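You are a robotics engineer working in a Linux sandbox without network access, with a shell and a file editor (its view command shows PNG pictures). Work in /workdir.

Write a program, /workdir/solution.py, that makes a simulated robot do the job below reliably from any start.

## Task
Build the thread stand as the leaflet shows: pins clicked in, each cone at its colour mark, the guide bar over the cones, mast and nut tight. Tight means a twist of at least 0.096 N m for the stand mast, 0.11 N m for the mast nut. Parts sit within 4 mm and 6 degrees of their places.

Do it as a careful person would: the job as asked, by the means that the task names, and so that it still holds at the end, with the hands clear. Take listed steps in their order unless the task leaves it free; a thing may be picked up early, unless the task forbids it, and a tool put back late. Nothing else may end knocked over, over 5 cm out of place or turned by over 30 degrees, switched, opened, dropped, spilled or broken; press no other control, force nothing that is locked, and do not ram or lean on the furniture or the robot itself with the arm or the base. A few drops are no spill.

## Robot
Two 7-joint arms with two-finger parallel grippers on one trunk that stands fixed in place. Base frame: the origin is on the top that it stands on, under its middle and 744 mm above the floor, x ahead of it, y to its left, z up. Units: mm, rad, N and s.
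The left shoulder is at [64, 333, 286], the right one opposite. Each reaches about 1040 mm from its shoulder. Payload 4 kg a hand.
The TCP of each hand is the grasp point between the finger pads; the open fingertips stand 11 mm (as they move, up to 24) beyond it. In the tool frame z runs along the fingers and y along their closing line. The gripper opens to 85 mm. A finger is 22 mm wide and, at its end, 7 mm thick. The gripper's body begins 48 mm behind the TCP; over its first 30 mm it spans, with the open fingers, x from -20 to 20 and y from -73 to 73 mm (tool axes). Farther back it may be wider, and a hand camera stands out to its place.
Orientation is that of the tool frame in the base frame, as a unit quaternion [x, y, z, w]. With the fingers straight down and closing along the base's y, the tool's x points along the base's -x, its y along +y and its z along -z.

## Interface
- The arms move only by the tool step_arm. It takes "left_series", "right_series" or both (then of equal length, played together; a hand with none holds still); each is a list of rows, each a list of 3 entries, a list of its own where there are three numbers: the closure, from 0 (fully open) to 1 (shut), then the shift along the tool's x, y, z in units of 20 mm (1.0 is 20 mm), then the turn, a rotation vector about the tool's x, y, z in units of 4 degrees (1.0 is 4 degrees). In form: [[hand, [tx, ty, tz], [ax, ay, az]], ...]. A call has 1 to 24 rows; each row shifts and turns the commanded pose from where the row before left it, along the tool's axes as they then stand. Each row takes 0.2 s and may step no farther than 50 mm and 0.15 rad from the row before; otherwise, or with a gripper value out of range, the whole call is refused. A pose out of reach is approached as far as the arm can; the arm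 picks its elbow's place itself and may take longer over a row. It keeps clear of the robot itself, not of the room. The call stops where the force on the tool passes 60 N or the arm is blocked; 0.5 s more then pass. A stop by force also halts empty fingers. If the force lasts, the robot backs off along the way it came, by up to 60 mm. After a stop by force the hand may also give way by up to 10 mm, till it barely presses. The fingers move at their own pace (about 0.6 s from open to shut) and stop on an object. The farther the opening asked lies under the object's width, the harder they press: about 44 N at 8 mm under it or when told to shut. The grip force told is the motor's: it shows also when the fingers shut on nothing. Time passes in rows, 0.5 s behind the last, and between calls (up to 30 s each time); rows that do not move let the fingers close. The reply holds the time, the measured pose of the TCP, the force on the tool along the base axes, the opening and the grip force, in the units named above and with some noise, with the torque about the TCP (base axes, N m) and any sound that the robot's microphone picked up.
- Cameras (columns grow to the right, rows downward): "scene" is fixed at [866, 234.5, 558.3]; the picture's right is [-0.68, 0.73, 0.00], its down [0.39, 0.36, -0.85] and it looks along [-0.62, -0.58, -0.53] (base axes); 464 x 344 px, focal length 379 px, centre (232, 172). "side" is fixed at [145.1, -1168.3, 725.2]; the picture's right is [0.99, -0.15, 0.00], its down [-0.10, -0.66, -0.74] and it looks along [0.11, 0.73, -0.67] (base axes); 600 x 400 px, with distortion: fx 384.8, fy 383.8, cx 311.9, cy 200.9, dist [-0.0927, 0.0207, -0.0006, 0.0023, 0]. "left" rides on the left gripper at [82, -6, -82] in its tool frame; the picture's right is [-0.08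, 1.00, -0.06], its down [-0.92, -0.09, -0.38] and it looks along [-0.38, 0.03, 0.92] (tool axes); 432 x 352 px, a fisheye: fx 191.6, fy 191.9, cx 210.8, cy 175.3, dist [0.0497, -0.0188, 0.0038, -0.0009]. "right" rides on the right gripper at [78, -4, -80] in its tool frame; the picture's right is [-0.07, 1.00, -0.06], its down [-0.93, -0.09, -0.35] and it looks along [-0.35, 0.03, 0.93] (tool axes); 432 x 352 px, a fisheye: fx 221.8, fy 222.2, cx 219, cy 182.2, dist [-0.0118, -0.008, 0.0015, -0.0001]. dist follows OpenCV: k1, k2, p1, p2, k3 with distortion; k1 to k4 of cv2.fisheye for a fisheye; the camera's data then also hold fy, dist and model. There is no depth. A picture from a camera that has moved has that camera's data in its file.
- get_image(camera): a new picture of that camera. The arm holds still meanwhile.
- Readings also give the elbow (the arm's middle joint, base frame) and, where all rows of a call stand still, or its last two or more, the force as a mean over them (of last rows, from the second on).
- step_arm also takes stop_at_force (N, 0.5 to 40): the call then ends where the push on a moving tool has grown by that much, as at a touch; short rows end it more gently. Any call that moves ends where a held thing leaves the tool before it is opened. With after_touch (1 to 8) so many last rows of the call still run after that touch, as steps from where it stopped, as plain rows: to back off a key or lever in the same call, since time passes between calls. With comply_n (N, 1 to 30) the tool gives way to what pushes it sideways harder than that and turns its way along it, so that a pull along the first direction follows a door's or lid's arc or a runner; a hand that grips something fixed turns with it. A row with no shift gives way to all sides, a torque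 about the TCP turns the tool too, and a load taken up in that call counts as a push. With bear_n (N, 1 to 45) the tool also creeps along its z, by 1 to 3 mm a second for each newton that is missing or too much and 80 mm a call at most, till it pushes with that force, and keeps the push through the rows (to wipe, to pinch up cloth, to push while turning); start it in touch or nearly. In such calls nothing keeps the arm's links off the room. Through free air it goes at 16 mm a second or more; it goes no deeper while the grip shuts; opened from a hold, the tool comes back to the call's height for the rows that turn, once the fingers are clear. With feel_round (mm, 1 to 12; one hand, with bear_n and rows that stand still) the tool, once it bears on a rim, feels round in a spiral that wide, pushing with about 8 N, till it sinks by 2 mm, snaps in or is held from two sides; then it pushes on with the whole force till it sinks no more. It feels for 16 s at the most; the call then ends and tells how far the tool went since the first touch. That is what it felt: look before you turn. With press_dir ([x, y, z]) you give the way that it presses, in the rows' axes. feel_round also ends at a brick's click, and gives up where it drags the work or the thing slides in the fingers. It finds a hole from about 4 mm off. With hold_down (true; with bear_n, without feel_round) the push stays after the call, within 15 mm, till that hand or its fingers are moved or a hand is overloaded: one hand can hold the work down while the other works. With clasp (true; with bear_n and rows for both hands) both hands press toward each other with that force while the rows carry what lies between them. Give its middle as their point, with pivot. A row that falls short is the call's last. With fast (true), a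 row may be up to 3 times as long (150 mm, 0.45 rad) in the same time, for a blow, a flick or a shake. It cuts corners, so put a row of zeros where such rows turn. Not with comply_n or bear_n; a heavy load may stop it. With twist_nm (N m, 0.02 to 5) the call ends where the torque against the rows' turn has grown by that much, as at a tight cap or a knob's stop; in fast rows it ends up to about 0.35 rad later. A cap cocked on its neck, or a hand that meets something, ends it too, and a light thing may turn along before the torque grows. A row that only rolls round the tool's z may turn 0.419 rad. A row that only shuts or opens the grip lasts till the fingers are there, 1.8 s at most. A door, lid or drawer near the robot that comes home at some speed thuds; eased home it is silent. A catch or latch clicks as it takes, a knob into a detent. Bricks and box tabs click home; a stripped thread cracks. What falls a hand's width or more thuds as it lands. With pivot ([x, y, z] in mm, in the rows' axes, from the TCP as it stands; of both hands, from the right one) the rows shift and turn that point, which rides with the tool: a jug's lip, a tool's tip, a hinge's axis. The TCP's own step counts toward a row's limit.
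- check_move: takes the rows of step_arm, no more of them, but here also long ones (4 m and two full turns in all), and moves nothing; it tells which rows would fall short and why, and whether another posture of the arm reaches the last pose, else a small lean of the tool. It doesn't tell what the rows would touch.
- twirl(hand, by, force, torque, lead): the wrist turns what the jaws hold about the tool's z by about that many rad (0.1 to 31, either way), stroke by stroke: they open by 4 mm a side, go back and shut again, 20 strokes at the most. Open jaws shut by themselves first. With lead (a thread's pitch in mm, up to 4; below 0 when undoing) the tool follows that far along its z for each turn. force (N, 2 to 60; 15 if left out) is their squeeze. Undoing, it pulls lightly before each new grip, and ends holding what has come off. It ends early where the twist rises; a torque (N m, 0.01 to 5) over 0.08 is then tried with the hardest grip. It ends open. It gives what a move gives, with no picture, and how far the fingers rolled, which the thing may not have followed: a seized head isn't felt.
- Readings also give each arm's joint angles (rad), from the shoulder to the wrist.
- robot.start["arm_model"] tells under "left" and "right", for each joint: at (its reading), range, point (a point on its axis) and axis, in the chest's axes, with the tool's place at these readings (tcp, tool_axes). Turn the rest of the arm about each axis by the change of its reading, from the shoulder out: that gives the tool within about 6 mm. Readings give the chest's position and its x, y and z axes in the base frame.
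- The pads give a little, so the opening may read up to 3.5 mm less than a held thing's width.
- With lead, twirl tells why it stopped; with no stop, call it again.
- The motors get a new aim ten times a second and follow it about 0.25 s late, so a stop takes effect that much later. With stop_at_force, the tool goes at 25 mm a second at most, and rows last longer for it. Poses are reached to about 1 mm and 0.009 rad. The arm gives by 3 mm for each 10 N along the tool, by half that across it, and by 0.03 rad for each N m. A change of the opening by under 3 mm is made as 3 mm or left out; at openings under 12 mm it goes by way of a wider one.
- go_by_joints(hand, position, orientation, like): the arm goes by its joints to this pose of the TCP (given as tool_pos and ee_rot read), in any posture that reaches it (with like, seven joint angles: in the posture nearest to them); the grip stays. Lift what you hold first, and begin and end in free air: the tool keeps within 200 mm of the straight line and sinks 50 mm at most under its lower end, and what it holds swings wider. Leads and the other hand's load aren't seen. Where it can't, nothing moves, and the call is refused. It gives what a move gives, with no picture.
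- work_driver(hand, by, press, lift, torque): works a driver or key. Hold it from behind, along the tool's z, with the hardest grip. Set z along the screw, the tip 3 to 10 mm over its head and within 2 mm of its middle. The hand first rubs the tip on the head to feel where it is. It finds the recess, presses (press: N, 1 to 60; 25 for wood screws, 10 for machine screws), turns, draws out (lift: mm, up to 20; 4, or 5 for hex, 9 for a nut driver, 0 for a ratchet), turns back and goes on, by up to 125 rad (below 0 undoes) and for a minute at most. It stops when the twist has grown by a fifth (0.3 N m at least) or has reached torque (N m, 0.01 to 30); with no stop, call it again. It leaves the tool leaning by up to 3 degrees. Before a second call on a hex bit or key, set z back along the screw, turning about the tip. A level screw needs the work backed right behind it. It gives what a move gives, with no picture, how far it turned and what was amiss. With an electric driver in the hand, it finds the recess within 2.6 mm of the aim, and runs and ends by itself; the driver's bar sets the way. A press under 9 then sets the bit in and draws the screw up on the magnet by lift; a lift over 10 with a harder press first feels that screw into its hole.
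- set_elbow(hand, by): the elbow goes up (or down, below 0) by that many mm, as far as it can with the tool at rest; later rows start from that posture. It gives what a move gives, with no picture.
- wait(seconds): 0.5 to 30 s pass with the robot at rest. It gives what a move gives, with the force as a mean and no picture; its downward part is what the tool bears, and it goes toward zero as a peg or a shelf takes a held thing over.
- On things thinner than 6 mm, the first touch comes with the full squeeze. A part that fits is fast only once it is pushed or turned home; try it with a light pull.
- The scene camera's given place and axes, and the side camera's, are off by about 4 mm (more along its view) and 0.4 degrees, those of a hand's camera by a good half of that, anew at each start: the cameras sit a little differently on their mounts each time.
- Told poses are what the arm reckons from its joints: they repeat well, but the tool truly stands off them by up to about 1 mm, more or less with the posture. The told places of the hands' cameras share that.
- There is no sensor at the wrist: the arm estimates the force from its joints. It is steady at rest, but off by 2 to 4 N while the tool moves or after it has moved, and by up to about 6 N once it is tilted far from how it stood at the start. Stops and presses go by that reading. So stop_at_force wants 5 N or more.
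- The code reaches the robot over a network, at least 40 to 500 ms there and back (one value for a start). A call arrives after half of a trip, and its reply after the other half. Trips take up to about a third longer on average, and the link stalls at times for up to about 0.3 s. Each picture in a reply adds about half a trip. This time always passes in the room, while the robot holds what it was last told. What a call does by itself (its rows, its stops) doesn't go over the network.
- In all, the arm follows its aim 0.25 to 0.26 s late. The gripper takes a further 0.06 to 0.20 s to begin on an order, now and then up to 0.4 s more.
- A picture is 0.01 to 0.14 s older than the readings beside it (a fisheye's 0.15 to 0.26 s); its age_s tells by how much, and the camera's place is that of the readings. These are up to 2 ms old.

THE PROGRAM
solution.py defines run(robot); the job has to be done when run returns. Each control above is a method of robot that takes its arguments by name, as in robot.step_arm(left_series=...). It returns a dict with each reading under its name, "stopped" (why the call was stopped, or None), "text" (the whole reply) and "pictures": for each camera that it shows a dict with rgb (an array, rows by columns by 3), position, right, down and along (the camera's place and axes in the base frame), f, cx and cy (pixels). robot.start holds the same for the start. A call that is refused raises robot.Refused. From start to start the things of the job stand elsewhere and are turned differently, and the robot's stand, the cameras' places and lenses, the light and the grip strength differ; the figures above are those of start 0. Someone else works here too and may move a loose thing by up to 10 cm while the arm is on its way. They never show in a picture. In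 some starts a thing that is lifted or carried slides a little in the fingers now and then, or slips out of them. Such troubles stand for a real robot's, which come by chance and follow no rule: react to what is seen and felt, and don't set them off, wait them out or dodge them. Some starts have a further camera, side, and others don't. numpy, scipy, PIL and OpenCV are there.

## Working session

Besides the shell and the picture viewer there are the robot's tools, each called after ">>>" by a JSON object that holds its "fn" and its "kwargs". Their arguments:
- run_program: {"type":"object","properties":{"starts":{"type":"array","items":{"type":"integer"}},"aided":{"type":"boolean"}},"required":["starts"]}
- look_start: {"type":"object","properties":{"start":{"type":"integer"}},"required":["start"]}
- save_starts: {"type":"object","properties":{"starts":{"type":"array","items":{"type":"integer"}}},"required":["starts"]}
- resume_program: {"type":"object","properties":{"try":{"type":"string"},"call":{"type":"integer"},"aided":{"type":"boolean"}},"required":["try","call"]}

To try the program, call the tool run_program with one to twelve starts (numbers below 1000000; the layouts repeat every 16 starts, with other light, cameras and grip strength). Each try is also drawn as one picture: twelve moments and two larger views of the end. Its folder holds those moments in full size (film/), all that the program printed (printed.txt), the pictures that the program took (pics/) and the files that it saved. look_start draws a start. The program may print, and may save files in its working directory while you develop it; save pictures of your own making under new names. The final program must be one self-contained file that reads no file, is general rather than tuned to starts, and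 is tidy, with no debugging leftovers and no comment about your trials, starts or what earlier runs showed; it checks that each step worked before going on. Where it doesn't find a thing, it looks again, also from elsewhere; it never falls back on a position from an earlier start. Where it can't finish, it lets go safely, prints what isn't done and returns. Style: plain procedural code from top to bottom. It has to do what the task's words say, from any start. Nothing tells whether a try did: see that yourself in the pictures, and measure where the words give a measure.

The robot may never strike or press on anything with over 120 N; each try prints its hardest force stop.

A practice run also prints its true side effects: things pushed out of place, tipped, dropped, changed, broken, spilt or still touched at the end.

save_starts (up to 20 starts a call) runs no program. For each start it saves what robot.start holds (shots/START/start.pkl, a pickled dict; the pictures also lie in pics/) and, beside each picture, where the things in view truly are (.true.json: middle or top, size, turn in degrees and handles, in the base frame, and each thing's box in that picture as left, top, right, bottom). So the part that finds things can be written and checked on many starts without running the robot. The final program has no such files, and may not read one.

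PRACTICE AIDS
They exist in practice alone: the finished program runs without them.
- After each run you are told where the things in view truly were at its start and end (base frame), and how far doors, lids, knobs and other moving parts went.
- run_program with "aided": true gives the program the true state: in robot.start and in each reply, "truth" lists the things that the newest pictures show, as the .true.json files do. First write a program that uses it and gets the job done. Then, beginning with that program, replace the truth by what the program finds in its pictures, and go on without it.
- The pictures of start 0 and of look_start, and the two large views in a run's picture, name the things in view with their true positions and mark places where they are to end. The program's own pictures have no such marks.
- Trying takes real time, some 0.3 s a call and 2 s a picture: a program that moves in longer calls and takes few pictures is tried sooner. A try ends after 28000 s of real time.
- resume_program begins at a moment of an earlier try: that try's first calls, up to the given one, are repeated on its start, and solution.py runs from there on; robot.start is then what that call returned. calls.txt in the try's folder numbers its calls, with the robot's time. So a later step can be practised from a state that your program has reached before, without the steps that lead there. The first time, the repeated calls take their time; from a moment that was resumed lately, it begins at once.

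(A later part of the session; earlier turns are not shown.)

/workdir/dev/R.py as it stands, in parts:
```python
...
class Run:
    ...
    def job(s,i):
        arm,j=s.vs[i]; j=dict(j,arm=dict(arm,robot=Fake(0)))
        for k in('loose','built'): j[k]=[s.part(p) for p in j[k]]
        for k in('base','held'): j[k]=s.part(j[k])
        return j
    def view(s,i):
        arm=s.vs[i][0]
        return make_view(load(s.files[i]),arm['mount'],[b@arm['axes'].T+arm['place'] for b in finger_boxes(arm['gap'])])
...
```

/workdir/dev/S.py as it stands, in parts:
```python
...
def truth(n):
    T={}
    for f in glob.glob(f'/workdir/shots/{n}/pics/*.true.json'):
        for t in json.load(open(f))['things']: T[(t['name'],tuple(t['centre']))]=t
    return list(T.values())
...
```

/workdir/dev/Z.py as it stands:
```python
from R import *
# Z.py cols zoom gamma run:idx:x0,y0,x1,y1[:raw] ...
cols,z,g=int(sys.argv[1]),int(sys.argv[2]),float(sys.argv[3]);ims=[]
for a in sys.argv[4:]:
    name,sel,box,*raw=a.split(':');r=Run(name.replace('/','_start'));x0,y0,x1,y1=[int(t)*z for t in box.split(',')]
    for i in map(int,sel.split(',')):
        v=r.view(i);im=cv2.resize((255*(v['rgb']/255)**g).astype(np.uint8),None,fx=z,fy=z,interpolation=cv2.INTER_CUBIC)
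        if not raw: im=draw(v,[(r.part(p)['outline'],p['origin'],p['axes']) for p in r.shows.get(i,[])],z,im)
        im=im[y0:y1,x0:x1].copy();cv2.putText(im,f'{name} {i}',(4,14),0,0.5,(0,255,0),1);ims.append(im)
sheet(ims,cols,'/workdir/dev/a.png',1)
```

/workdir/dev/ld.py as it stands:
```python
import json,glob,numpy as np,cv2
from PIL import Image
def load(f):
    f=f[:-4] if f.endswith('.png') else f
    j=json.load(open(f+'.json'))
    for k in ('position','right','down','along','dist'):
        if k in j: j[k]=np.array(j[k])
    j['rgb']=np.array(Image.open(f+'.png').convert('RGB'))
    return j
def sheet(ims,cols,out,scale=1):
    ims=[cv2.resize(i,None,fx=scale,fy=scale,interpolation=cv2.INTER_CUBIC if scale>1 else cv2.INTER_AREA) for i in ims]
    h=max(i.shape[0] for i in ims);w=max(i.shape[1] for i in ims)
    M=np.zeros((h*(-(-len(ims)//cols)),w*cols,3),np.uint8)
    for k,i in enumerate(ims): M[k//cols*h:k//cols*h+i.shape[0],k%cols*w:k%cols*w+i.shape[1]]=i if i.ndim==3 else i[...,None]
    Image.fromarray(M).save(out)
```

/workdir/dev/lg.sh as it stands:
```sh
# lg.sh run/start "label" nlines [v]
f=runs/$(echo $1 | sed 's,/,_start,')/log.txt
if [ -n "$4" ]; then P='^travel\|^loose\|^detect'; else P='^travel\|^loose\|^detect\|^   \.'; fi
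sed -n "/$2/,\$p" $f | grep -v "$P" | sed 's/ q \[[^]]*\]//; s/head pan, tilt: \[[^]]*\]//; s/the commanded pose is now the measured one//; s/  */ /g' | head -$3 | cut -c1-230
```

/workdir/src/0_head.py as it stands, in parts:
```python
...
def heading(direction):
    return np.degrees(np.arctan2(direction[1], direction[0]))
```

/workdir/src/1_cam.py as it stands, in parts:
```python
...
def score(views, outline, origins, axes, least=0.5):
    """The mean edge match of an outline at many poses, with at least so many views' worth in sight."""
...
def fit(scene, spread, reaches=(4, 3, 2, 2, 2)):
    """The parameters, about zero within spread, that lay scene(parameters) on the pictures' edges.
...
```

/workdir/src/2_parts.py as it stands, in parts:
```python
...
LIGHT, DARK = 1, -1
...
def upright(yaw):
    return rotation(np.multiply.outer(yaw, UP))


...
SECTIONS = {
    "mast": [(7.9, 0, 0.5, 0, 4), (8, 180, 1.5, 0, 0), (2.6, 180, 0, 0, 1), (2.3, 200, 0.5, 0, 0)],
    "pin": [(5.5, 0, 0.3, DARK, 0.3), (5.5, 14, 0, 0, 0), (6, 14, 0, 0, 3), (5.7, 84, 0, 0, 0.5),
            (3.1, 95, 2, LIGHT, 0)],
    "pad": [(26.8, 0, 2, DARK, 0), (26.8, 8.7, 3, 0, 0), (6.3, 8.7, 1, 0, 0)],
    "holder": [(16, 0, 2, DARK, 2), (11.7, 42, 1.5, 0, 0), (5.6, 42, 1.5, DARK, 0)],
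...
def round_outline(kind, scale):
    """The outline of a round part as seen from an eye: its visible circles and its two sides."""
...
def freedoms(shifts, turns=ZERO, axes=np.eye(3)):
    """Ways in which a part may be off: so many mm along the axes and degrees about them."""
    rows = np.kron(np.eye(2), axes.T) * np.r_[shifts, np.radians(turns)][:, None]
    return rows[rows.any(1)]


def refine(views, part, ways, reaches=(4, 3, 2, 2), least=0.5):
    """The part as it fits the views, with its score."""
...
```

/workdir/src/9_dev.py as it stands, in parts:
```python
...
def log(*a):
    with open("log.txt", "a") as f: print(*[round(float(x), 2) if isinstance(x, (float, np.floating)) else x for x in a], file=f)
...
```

View /workdir/dev/a.png

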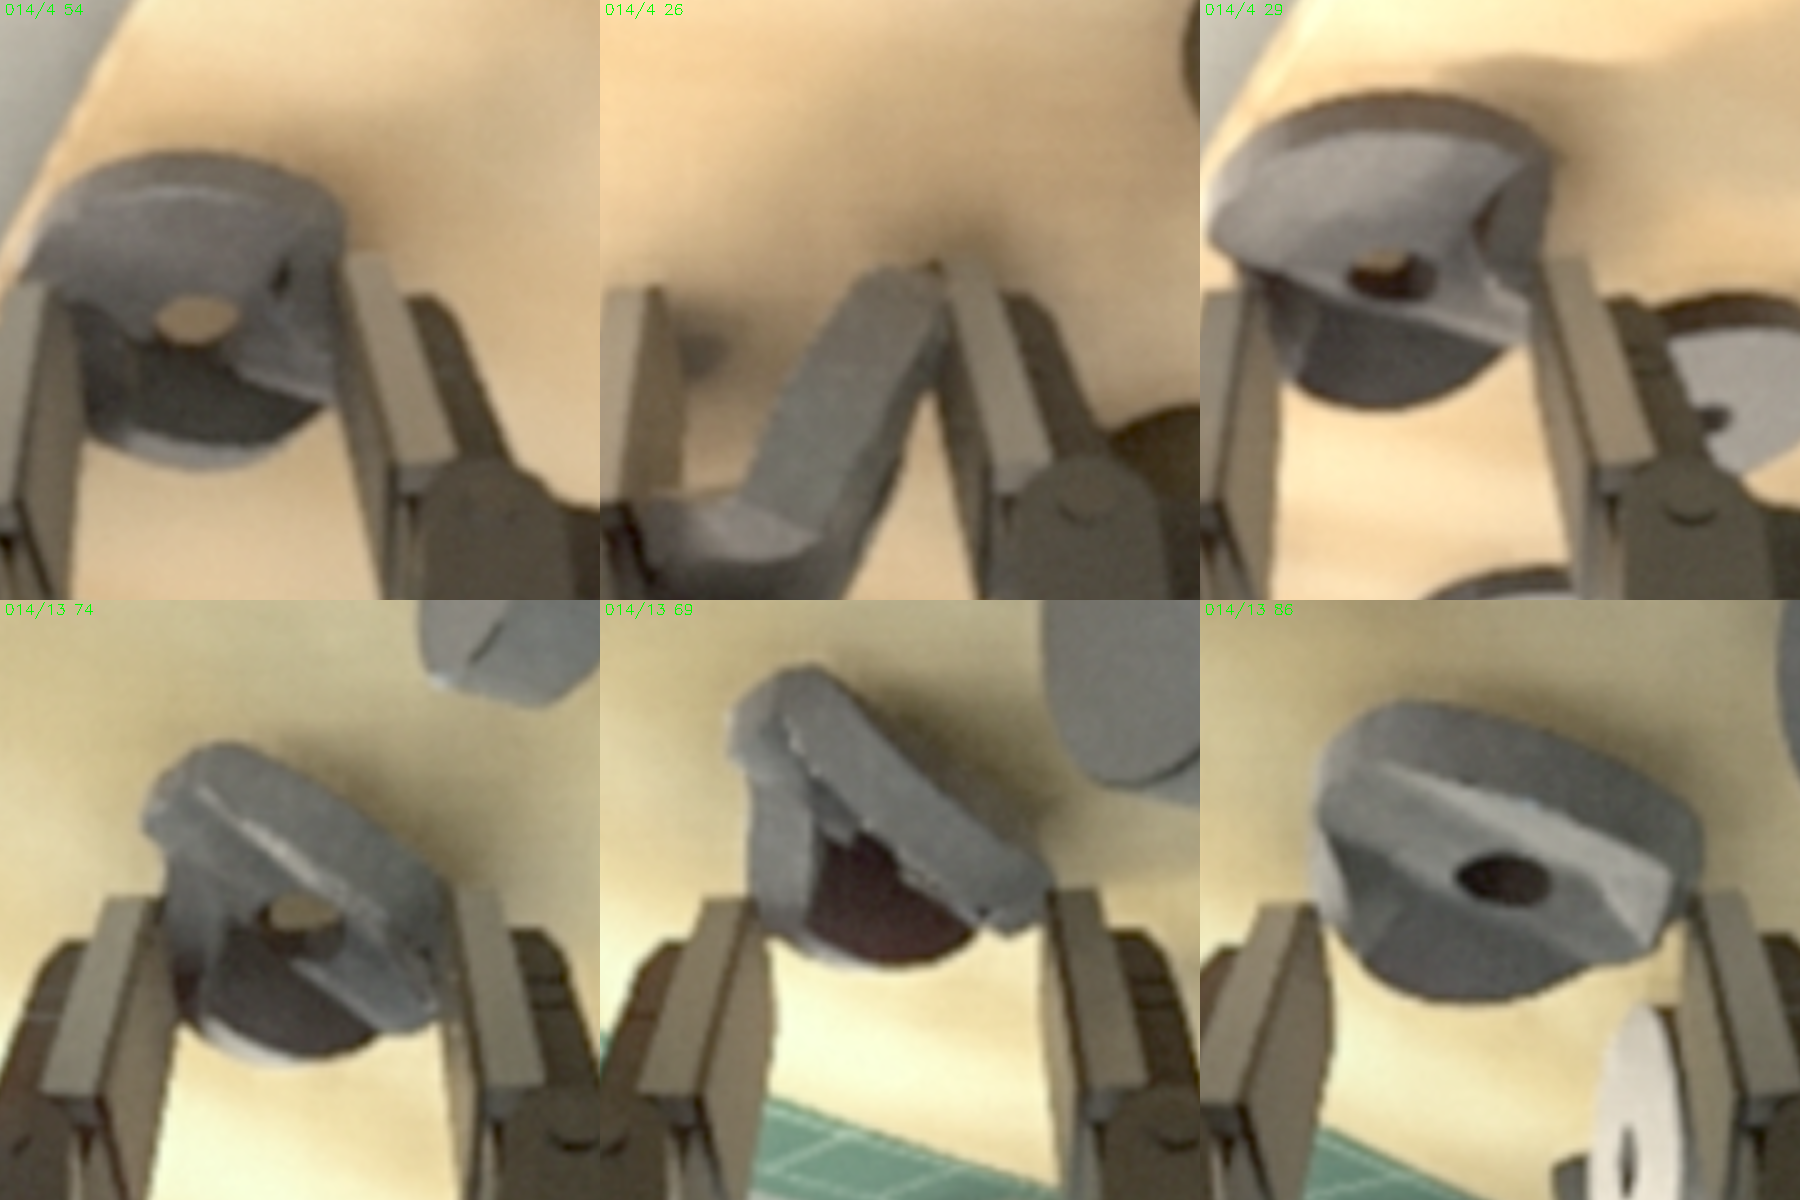

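```bash
cd /workdir
sh dev/lg.sh 013/12 "===== nut" 22 v | cut -c1-170; sh dev/lg.sh 013/14 "===== nut" 22 v | tail -12| cut -c1-170; sh dev/lg.sh 013/12 "===== nut 0.0 1" 22 v | tail -14 | cut -c1-170; cd dev; python -c "
from S import *
for n in (12,14,5):
  for t in truth(n):
    if any(k in t['name'] for k in ('nut','mast','bar')): print(t)
print(set(t['name'] for n in range(16) for t in truth(n)))"
```

```text
===== nut 0.0 0
 wall 62860
plan nut 0.0 (3.5439311570161824, 75.0, 0)
 . 1079.0 l [196.2, 324.6, 255.8] F [1.6, -2.8, 0.0] g 41.6 0.1
 . 1080.2 l [196.2, 324.6, 255.9] F [1.7, -2.9, 0.1] g 41.6 0.1
 . 1082.9 l [246.7, 484.7, 216.5] F [-1.9, -2.5, 3.4] g 41.6 0.0
 . 1085.7 l [105.9, 660.2, 137.4] F [0.0, -1.1, 3.1] g 41.6 0.1
 . 1087.0 l [106.1, 660.3, 62.4] F [-0.4, -1.9, 3.3] g 41.6 0.1
 . 1087.8 l [106.1, 660.6, 63.2] F [-0.6, -1.8, 3.4] g 41.6 0.1
 view 69
hover nut 0.67 [ 0.75 -1.34 0. ]
 . 1089.0 l [106.8, 659.0, 54.7] F [-1.8, -1.0, 3.6] g 41.6 0.0
 . 1090.8 l [107.0, 659.8, 27.4] F [-2.1, -2.1, 1.3] g 41.6 0.1
 . 1092.5 l [106.9, 659.6, 27.5] F [-2.1, -2.3, 1.4] g 26.4 32.7
 . 1093.8 l [106.8, 659.0, 56.9] F [-1.4, 0.3, 1.1] g 17.2 0.0 stopped in row 2 (left hand): the held thing left the tool; 
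gap 17.2 27.31
SETBACK the nut is not in the fingers
 . 1095.0 l [107.2, 659.3, 117.5] F [-1.3, -1.8, 2.8] g 17.2 0.0
 . 1096.5 l [107.1, 659.3, 117.2] F [-1.3, -1.8, 2.8] g 84.7 0.0
 . 1097.3 l [107.1, 659.3, 117.2] F [-1.3, -1.8, 2.8] g 84.7 0.1
 . 1100.9 l [355.5, 444.0, 190.4] F [-0.3, -1.6, 0.4] g 84.7 0.1
 . 1104.3 l [277.9, 150.3, 260.9] F [-1.3, -1.8, 0.7] g 84.7 0.1
hover nut 0.61 [ 1.1 -0.52 0. ]
 . 1415.5 r [170.8, -27.9, 54.1] F [-1.0, 0.4, 0.4] g 42.3 0.1 stops so far: 1, the hardest at 60 N
 . 1417.5 r [170.6, -28.0, 25.8] F [0.6, -0.2, 3.1] g 42.3 0.0 stops so far: 1, the hardest at 60 N
 . 1419.0 r [170.6, -27.8, 26.2] F [0.3, 0.0, 3.4] g 28.0 34.9 stops so far: 1, the hardest at 60 N
 . 1420.7 r [170.6, -27.4, 56.7] F [-0.5, 0.4, -1.2] g 18.5 0.1 stops so far: 1, the hardest at 60 N stopped in row 3 (right hand): the held thing left the tool; 
gap 18.5 28.09
SETBACK the nut is not in the fingers
 . 1421.9 r [170.4, -27.1, 117.2] F [0.8, -0.6, 0.0] g 18.5 0.0 stops so far: 1, the hardest at 60 N
 . 1423.6 r [170.4, -27.4, 116.4] F [0.5, -0.8, 0.1] g 84.7 0.0 stops so far: 1, the hardest at 60 N
 . 1424.7 r [170.4, -27.4, 116.5] F [0.4, -0.8, 0.2] g 84.7 0.1 stops so far: 1, the hardest at 60 N
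 . 1428.7 r [385.1, -308.6, 185.7] F [0.7, 2.5, -0.2] g 84.7 0.1 stops so far: 1, the hardest at 60 N
 . 1432.5 r [208.4, -605.0, 260.4] F [1.3, -0.2, 1.2] g 84.7 0.0 stops so far: 1, the hardest at 60 N
 view 76
hover nut 0.71 [ 0.56 -1.16 0. ]
 . 1144.5 l [112.5, 656.9, 55.0] F [-0.3, -1.9, 1.6] g 42.0 0.1
 . 1146.2 l [112.2, 657.5, 27.3] F [-0.9, -3.4, 2.7] g 42.0 0.0
 . 1147.5 l [112.1, 657.4, 27.0] F [-1.6, -3.3, 3.1] g 26.4 28.4
 . 1148.8 l [112.2, 657.5, 57.5] F [-1.4, -1.8, 2.1] g 26.4 28.5
gap 26.4 27.31
put 3.52 97.53 0 0
 . 1149.8 l [112.5, 657.6, 82.6] F [-0.4, 0.2, 3.0] g 26.4 28.1
 . 1153.3 l [256.6, 487.4, 196.4] F [-3.4, 0.2, 2.1] g 26.4 28.2
 . 1156.8 l [196.8, 324.4, 264.6] F [-1.7, -3.0, 1.2] g 26.4 28.7
 . 1157.6 l [196.9, 324.5, 264.9] F [-1.8, -2.9, 1.2] g 26.4 28.0
 . 1158.5 l [196.9, 324.5, 264.9] F [-1.7, -2.9, 1.2] g 26.4 27.9
 view 77
{'name': 'thread guide bar', 'centre': [186.0, 778.0, 14.0], 'size': [277.0, 19.0, 8.0], 'yaw': 12.0, 'tilt': 0, 'foot_top_z': [10.0, 18.0], 'box': [304, -60, 382, 76]}
{'name': 'thread guide bar', 'centre': [291.0, 16.0, 14.0], 'size': [286.0, 20.0, 8.0], 'yaw': 170.0, 'tilt': 0, 'foot_top_z': [10.0, 18.0], 'box': [235, -45, 320, 93]}
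{'name': 'thread guide bar', 'centre': [342.0, 49.0, 12.0], 'size': [281.0, 20.0, 8.0], 'yaw': 159.0, 'tilt': 0, 'foot_top_z': [8.0, 16.0], 'box': [247, -22, 372, 138]}
{'thread stand base', 'red thread cone', 'blue thread cone', 'thread guide bar', 'spool pin', 'felt pad', 'yellow thread cone', 'white thread cone', 'cone holder'}
```

```bash
cd /workdir && python dev/Z.py 3 6 0.6 013/12:69,76,77:170,130,260,240 013/5:69,70,71:170,130,260,240:raw
```

```text
(no output)
```

View /workdir/dev/a.png

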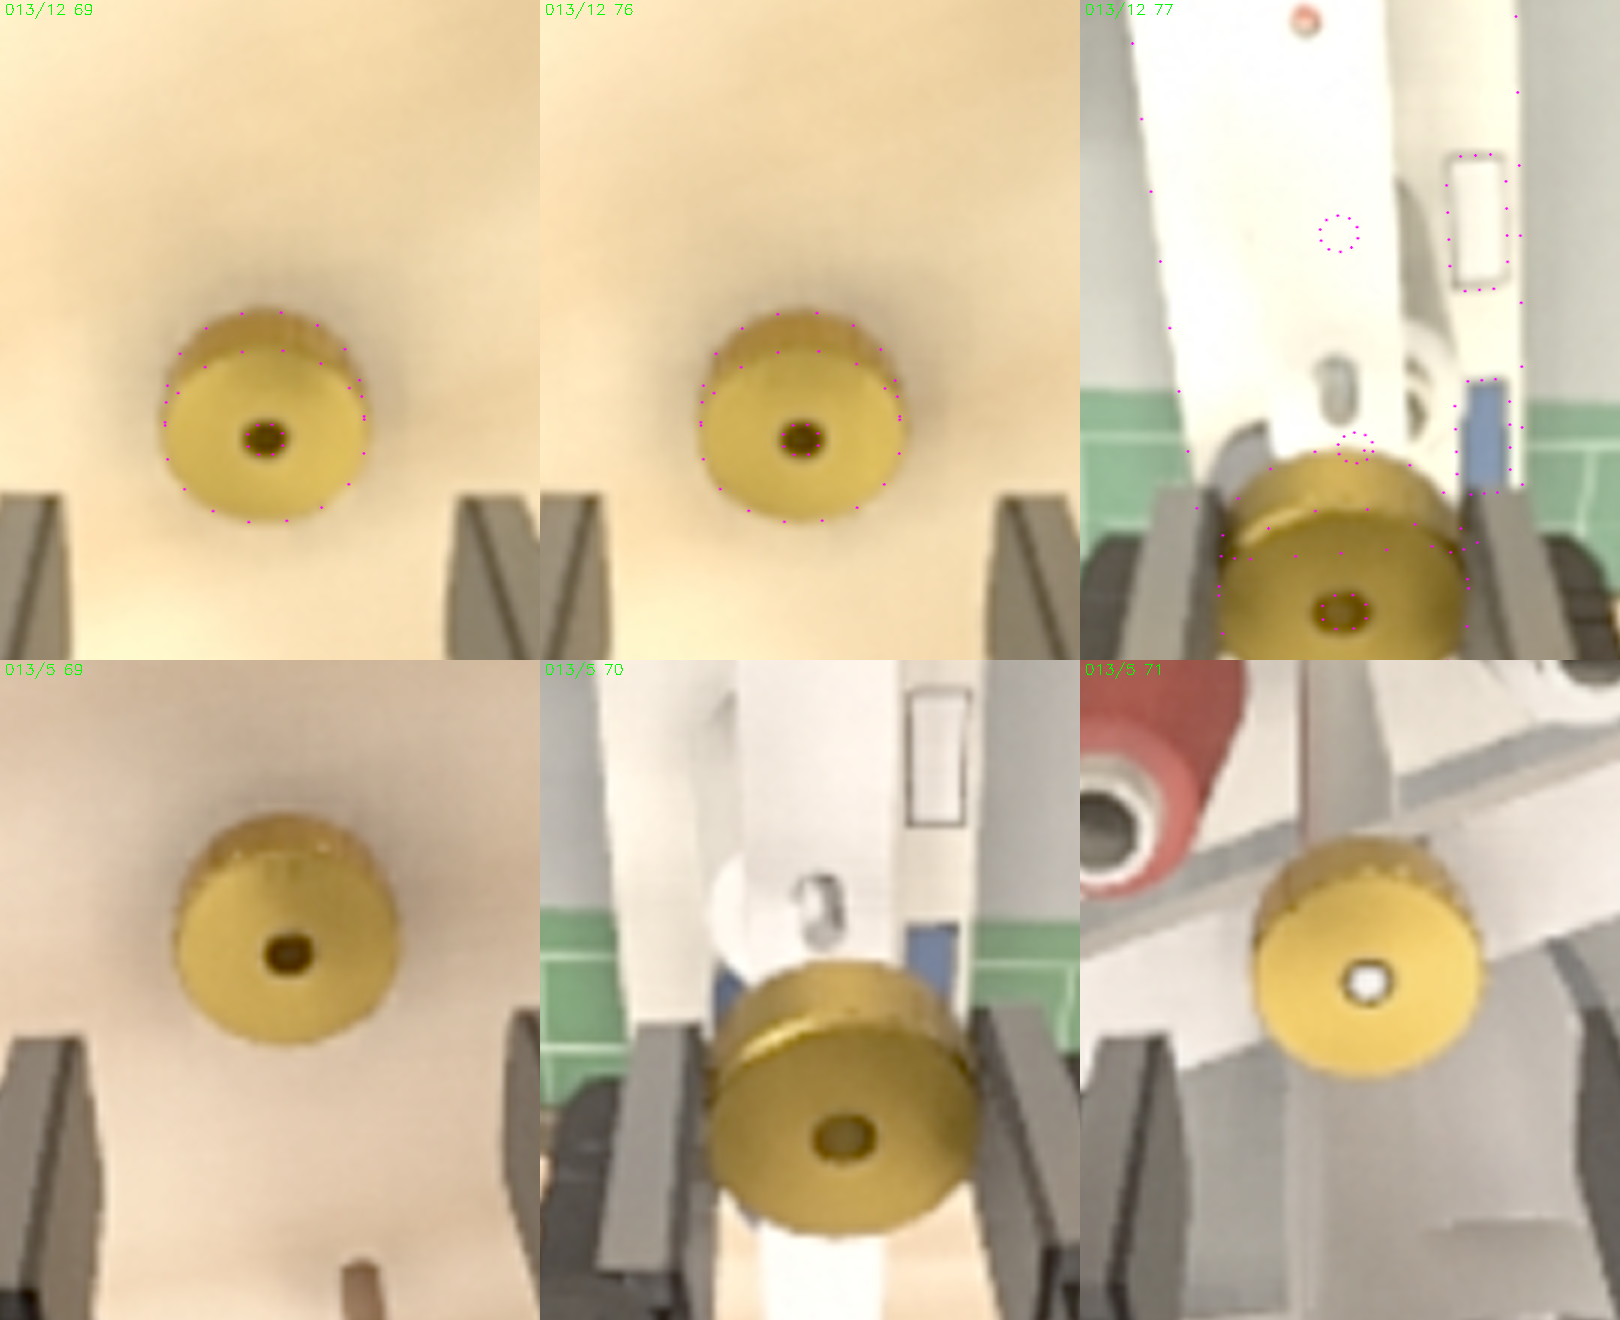

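```bash
cd /workdir/dev && cat > t9.py <<'E'
from R import *
import re
for name,idx in (('013_start5',(68,70,71)),('013_start6',(75,77,78)),('013_start11',(68,70,71)),('013_start12',(68,77)),('012_start3',(-5,-3,-2,-1))):
    r=Run(name);o=[]
    for i in idx:
        i%=len(r.vs);j=r.job(i);v=r.view(i);bar=[p for p in j['built'] if p['kind']=='bar']
        if not bar: continue
        bar=bar[0];ys=np.radians(np.arange(-12,12.1,.5));A=upright(ys)@j['base']['axes']
        s=score([v],bar['outline'],np.tile(bar['origin'],(len(ys),1)),A,0.2)
        b=refine([v],dict(bar,axes=A[s.argmax()]),freedoms([1,1,1],[0,1,2],bar['axes']),(4,3,2),0.2)
        o.append('%.1f(%.2f)'%(heading(b['axes'][:,0])-heading(j['base']['axes'][:,0]),b['score']))
    print(name,*o)
import collections
D=collections.defaultdict(list)
for f in sorted(glob.glob('/workdir/runs/013*/log.txt')):
    for b in open(f).read().split('===== ')[1:]:
        k=b.split()[0]
        for l in b.split('\n'):
            N=[float(x) for x in re.findall(r'-?\d+\.\d*',l)]
            if l.startswith('placed'): D[k,'placed'].append(N[0]); D[k,'z'].append(N[3])
            if l.startswith('hover'): D[k,'hover'].append(N[0])
            if l.startswith('held'): D[k,'held'].append(N[0]);D[k,'gain'].append(N[4]-N[0])
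            if l.startswith('stand'): D[k,'stand'].append(N[0])
        if k=='mast': print(len(re.findall('fingers rolled',b.split('torque grew')[-1])),end=' ')
print()
for k,v in sorted(D.items()): v=np.sort(v);print(*k,v[:4],np.median(v).round(2),v[-3:])
# nut shape
for name,idx in (('013_start5',(12,13,14,69)),('013_start12',(12,13,14,69)),('013_start11',(12,13,14,69)),('013_start6',(12,13,14,76))):
    r=Run(name);j=r.job(idx[-1]);V=[r.view(i) for i in idx];p=[p for p in j['loose'] if p['kind']=='nut'][0]
    def scene(x):
        SECTIONS['nut']=[(13.8+x[0],0,2,0,.5),(13.5+x[1],11+x[2],3,0,0),(2.5,11+x[2],1.5,DARK,0)]
        return [(V[-1],round_outline('nut',j['scale']),p['origin']+[x[3],x[4],0],np.eye(3))]
    print(name,fit(scene,[2,2,2,3,3]))
E
python t9.py
```

```text
013_start5 0.2(0.52) 0.1(0.40) 0.3(0.62)
013_start6 0.0(0.60) 0.0(0.50) 0.1(0.62)
013_start11 -0.0(0.64) 0.0(0.49) -3.8(0.62)
013_start12 0.2(0.52) 0.2(0.43)
012_start3 -0.1(0.60) -0.1(0.47) -0.0(0.57) 1.3(0.53)
1 3 3 2 2 1 1 1 1 1 1 3 
bar gain [0.01 0.02 0.03 0.04] 0.04 [0.04 0.05 0.07]
bar held [0.52 0.57 0.58 0.59] 0.6 [0.62 0.64 0.67]
bar hover [0.67 0.73 0.73 0.74] 0.74 [0.75 0.76 0.78]
bar placed [0.49 0.51 0.52 0.6 ] 0.61 [0.62 0.63 0.63]
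bar stand [0.68 0.71 0.72 0.73] 0.75 [0.77 0.83 0.91]
bar z [-0.92 -0.44 -0.18 -0.17] -0.12 [0.14 0.42 0.62]
cone gain [0.01 0.02 0.02 0.03] 0.07 [0.13 0.15 0.16]
cone held [0.34 0.35 0.36 0.36] 0.45 [0.58 0.59 0.65]
cone hover [0.47 0.52 0.52 0.59] 0.68 [0.76 0.77 0.77]
cone placed [0.01 0.19 0.47 0.51] 0.66 [0.74 0.75 0.76]
cone stand [0.69 0.69 0.7  0.7 ] 0.76 [0.82 0.83 0.83]
cone z [-7.99 -7.1  -0.81 -0.77] 0.79 [2.21 3.23 3.46]
holder gain [-0.01  0.    0.    0.01] 0.02 [0.07 0.09 0.09]
holder held [0.23 0.29 0.47 0.5 ] 0.64 [0.74 0.76 0.77]
holder hover [-0.03  0.58  0.61  0.61] 0.68 [0.77 0.78 0.78]
holder placed [0.03 0.29 0.31 0.33] 0.38 [0.45 0.48 0.52]
holder stand [0.69 0.7  0.7  0.71] 0.78 [0.83 0.84 0.85]
holder z [-7.25 -6.74 -3.53 -2.28] -1.14 [0.47 1.13 8.07]
mast gain [0.01 0.02 0.02 0.03] 0.05 [0.07 0.08 0.21]
mast held [0.3  0.49 0.53 0.56] 0.56 [0.59 0.62 0.64]
mast hover [0.39 0.43 0.5  0.52] 0.58 [0.6  0.6  0.64]
mast placed [0.45 0.5  0.52 0.55] 0.58 [0.63 0.63 0.65]
mast stand [0.67 0.69 0.72 0.72] 0.75 [0.8  0.8  0.81]
mast z [-1.87 -0.87 -0.82 -0.59] -0.22 [0.13 0.53 0.76]
nut gain [-0.01  0.    0.    0.01] 0.02 [0.02 0.03 0.07]
nut held [-0.08  0.44  0.49  0.51] 0.52 [0.59 0.6  0.6 ]
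nut hover [0.55 0.56 0.59 0.61] 0.64 [0.67 0.67 0.71]
nut placed [0.47 0.49 0.52] 0.49 [0.47 0.49 0.52]
nut stand [0.69 0.69 0.7  0.7 ] 0.7 [0.72 0.72 0.73]
nut z [1.88 1.92 2.67] 1.92 [1.88 1.92 2.67]
pad gain [-0.02 -0.01  0.    0.  ] 0.05 [0.15 0.16 0.19]
pad held [-0.04  0.01  0.3   0.31] 0.47 [0.59 0.59 0.67]
pad hover [0.59 0.61 0.62 0.63] 0.71 [0.75 0.76 0.77]
pad placed [0.01 0.01 0.03 0.44] 0.51 [0.56 0.57 0.57]
pad stand [0.68 0.69 0.7  0.72] 0.78 [0.85 0.85 0.85]
pad z [-3.06 -2.45 -2.42 -2.38] -1.53 [-0.65  0.29  3.86]
pin gain [-0.11 -0.07 -0.03 -0.02] 0.02 [0.1  0.1  0.18]
pin held [0.12 0.23 0.29 0.32] 0.47 [0.64 0.68 0.71]
pin hover [0.28 0.29 0.29 0.29] 0.46 [0.63 0.64 0.66]
pin placed [0.03 0.35 0.38 0.42] 0.49 [0.6  0.61 0.62]
pin stand [0.68 0.7  0.71 0.72] 0.78 [0.83 0.84 0.84]
pin z [-3.67 -2.88 -2.87 -2.68] -1.58 [1.61 2.15 2.8 ]
013_start5 [ 0.46  0.52 -0.61  0.28 -0.18]
013_start12 [ 0.5   0.15 -0.06  0.82 -1.52]
013_start11 [ 0.42  0.35 -0.24 -0.01 -0.5 ]
013_start6 [ 0.6   0.45 -0.62  0.68 -0.66]
```

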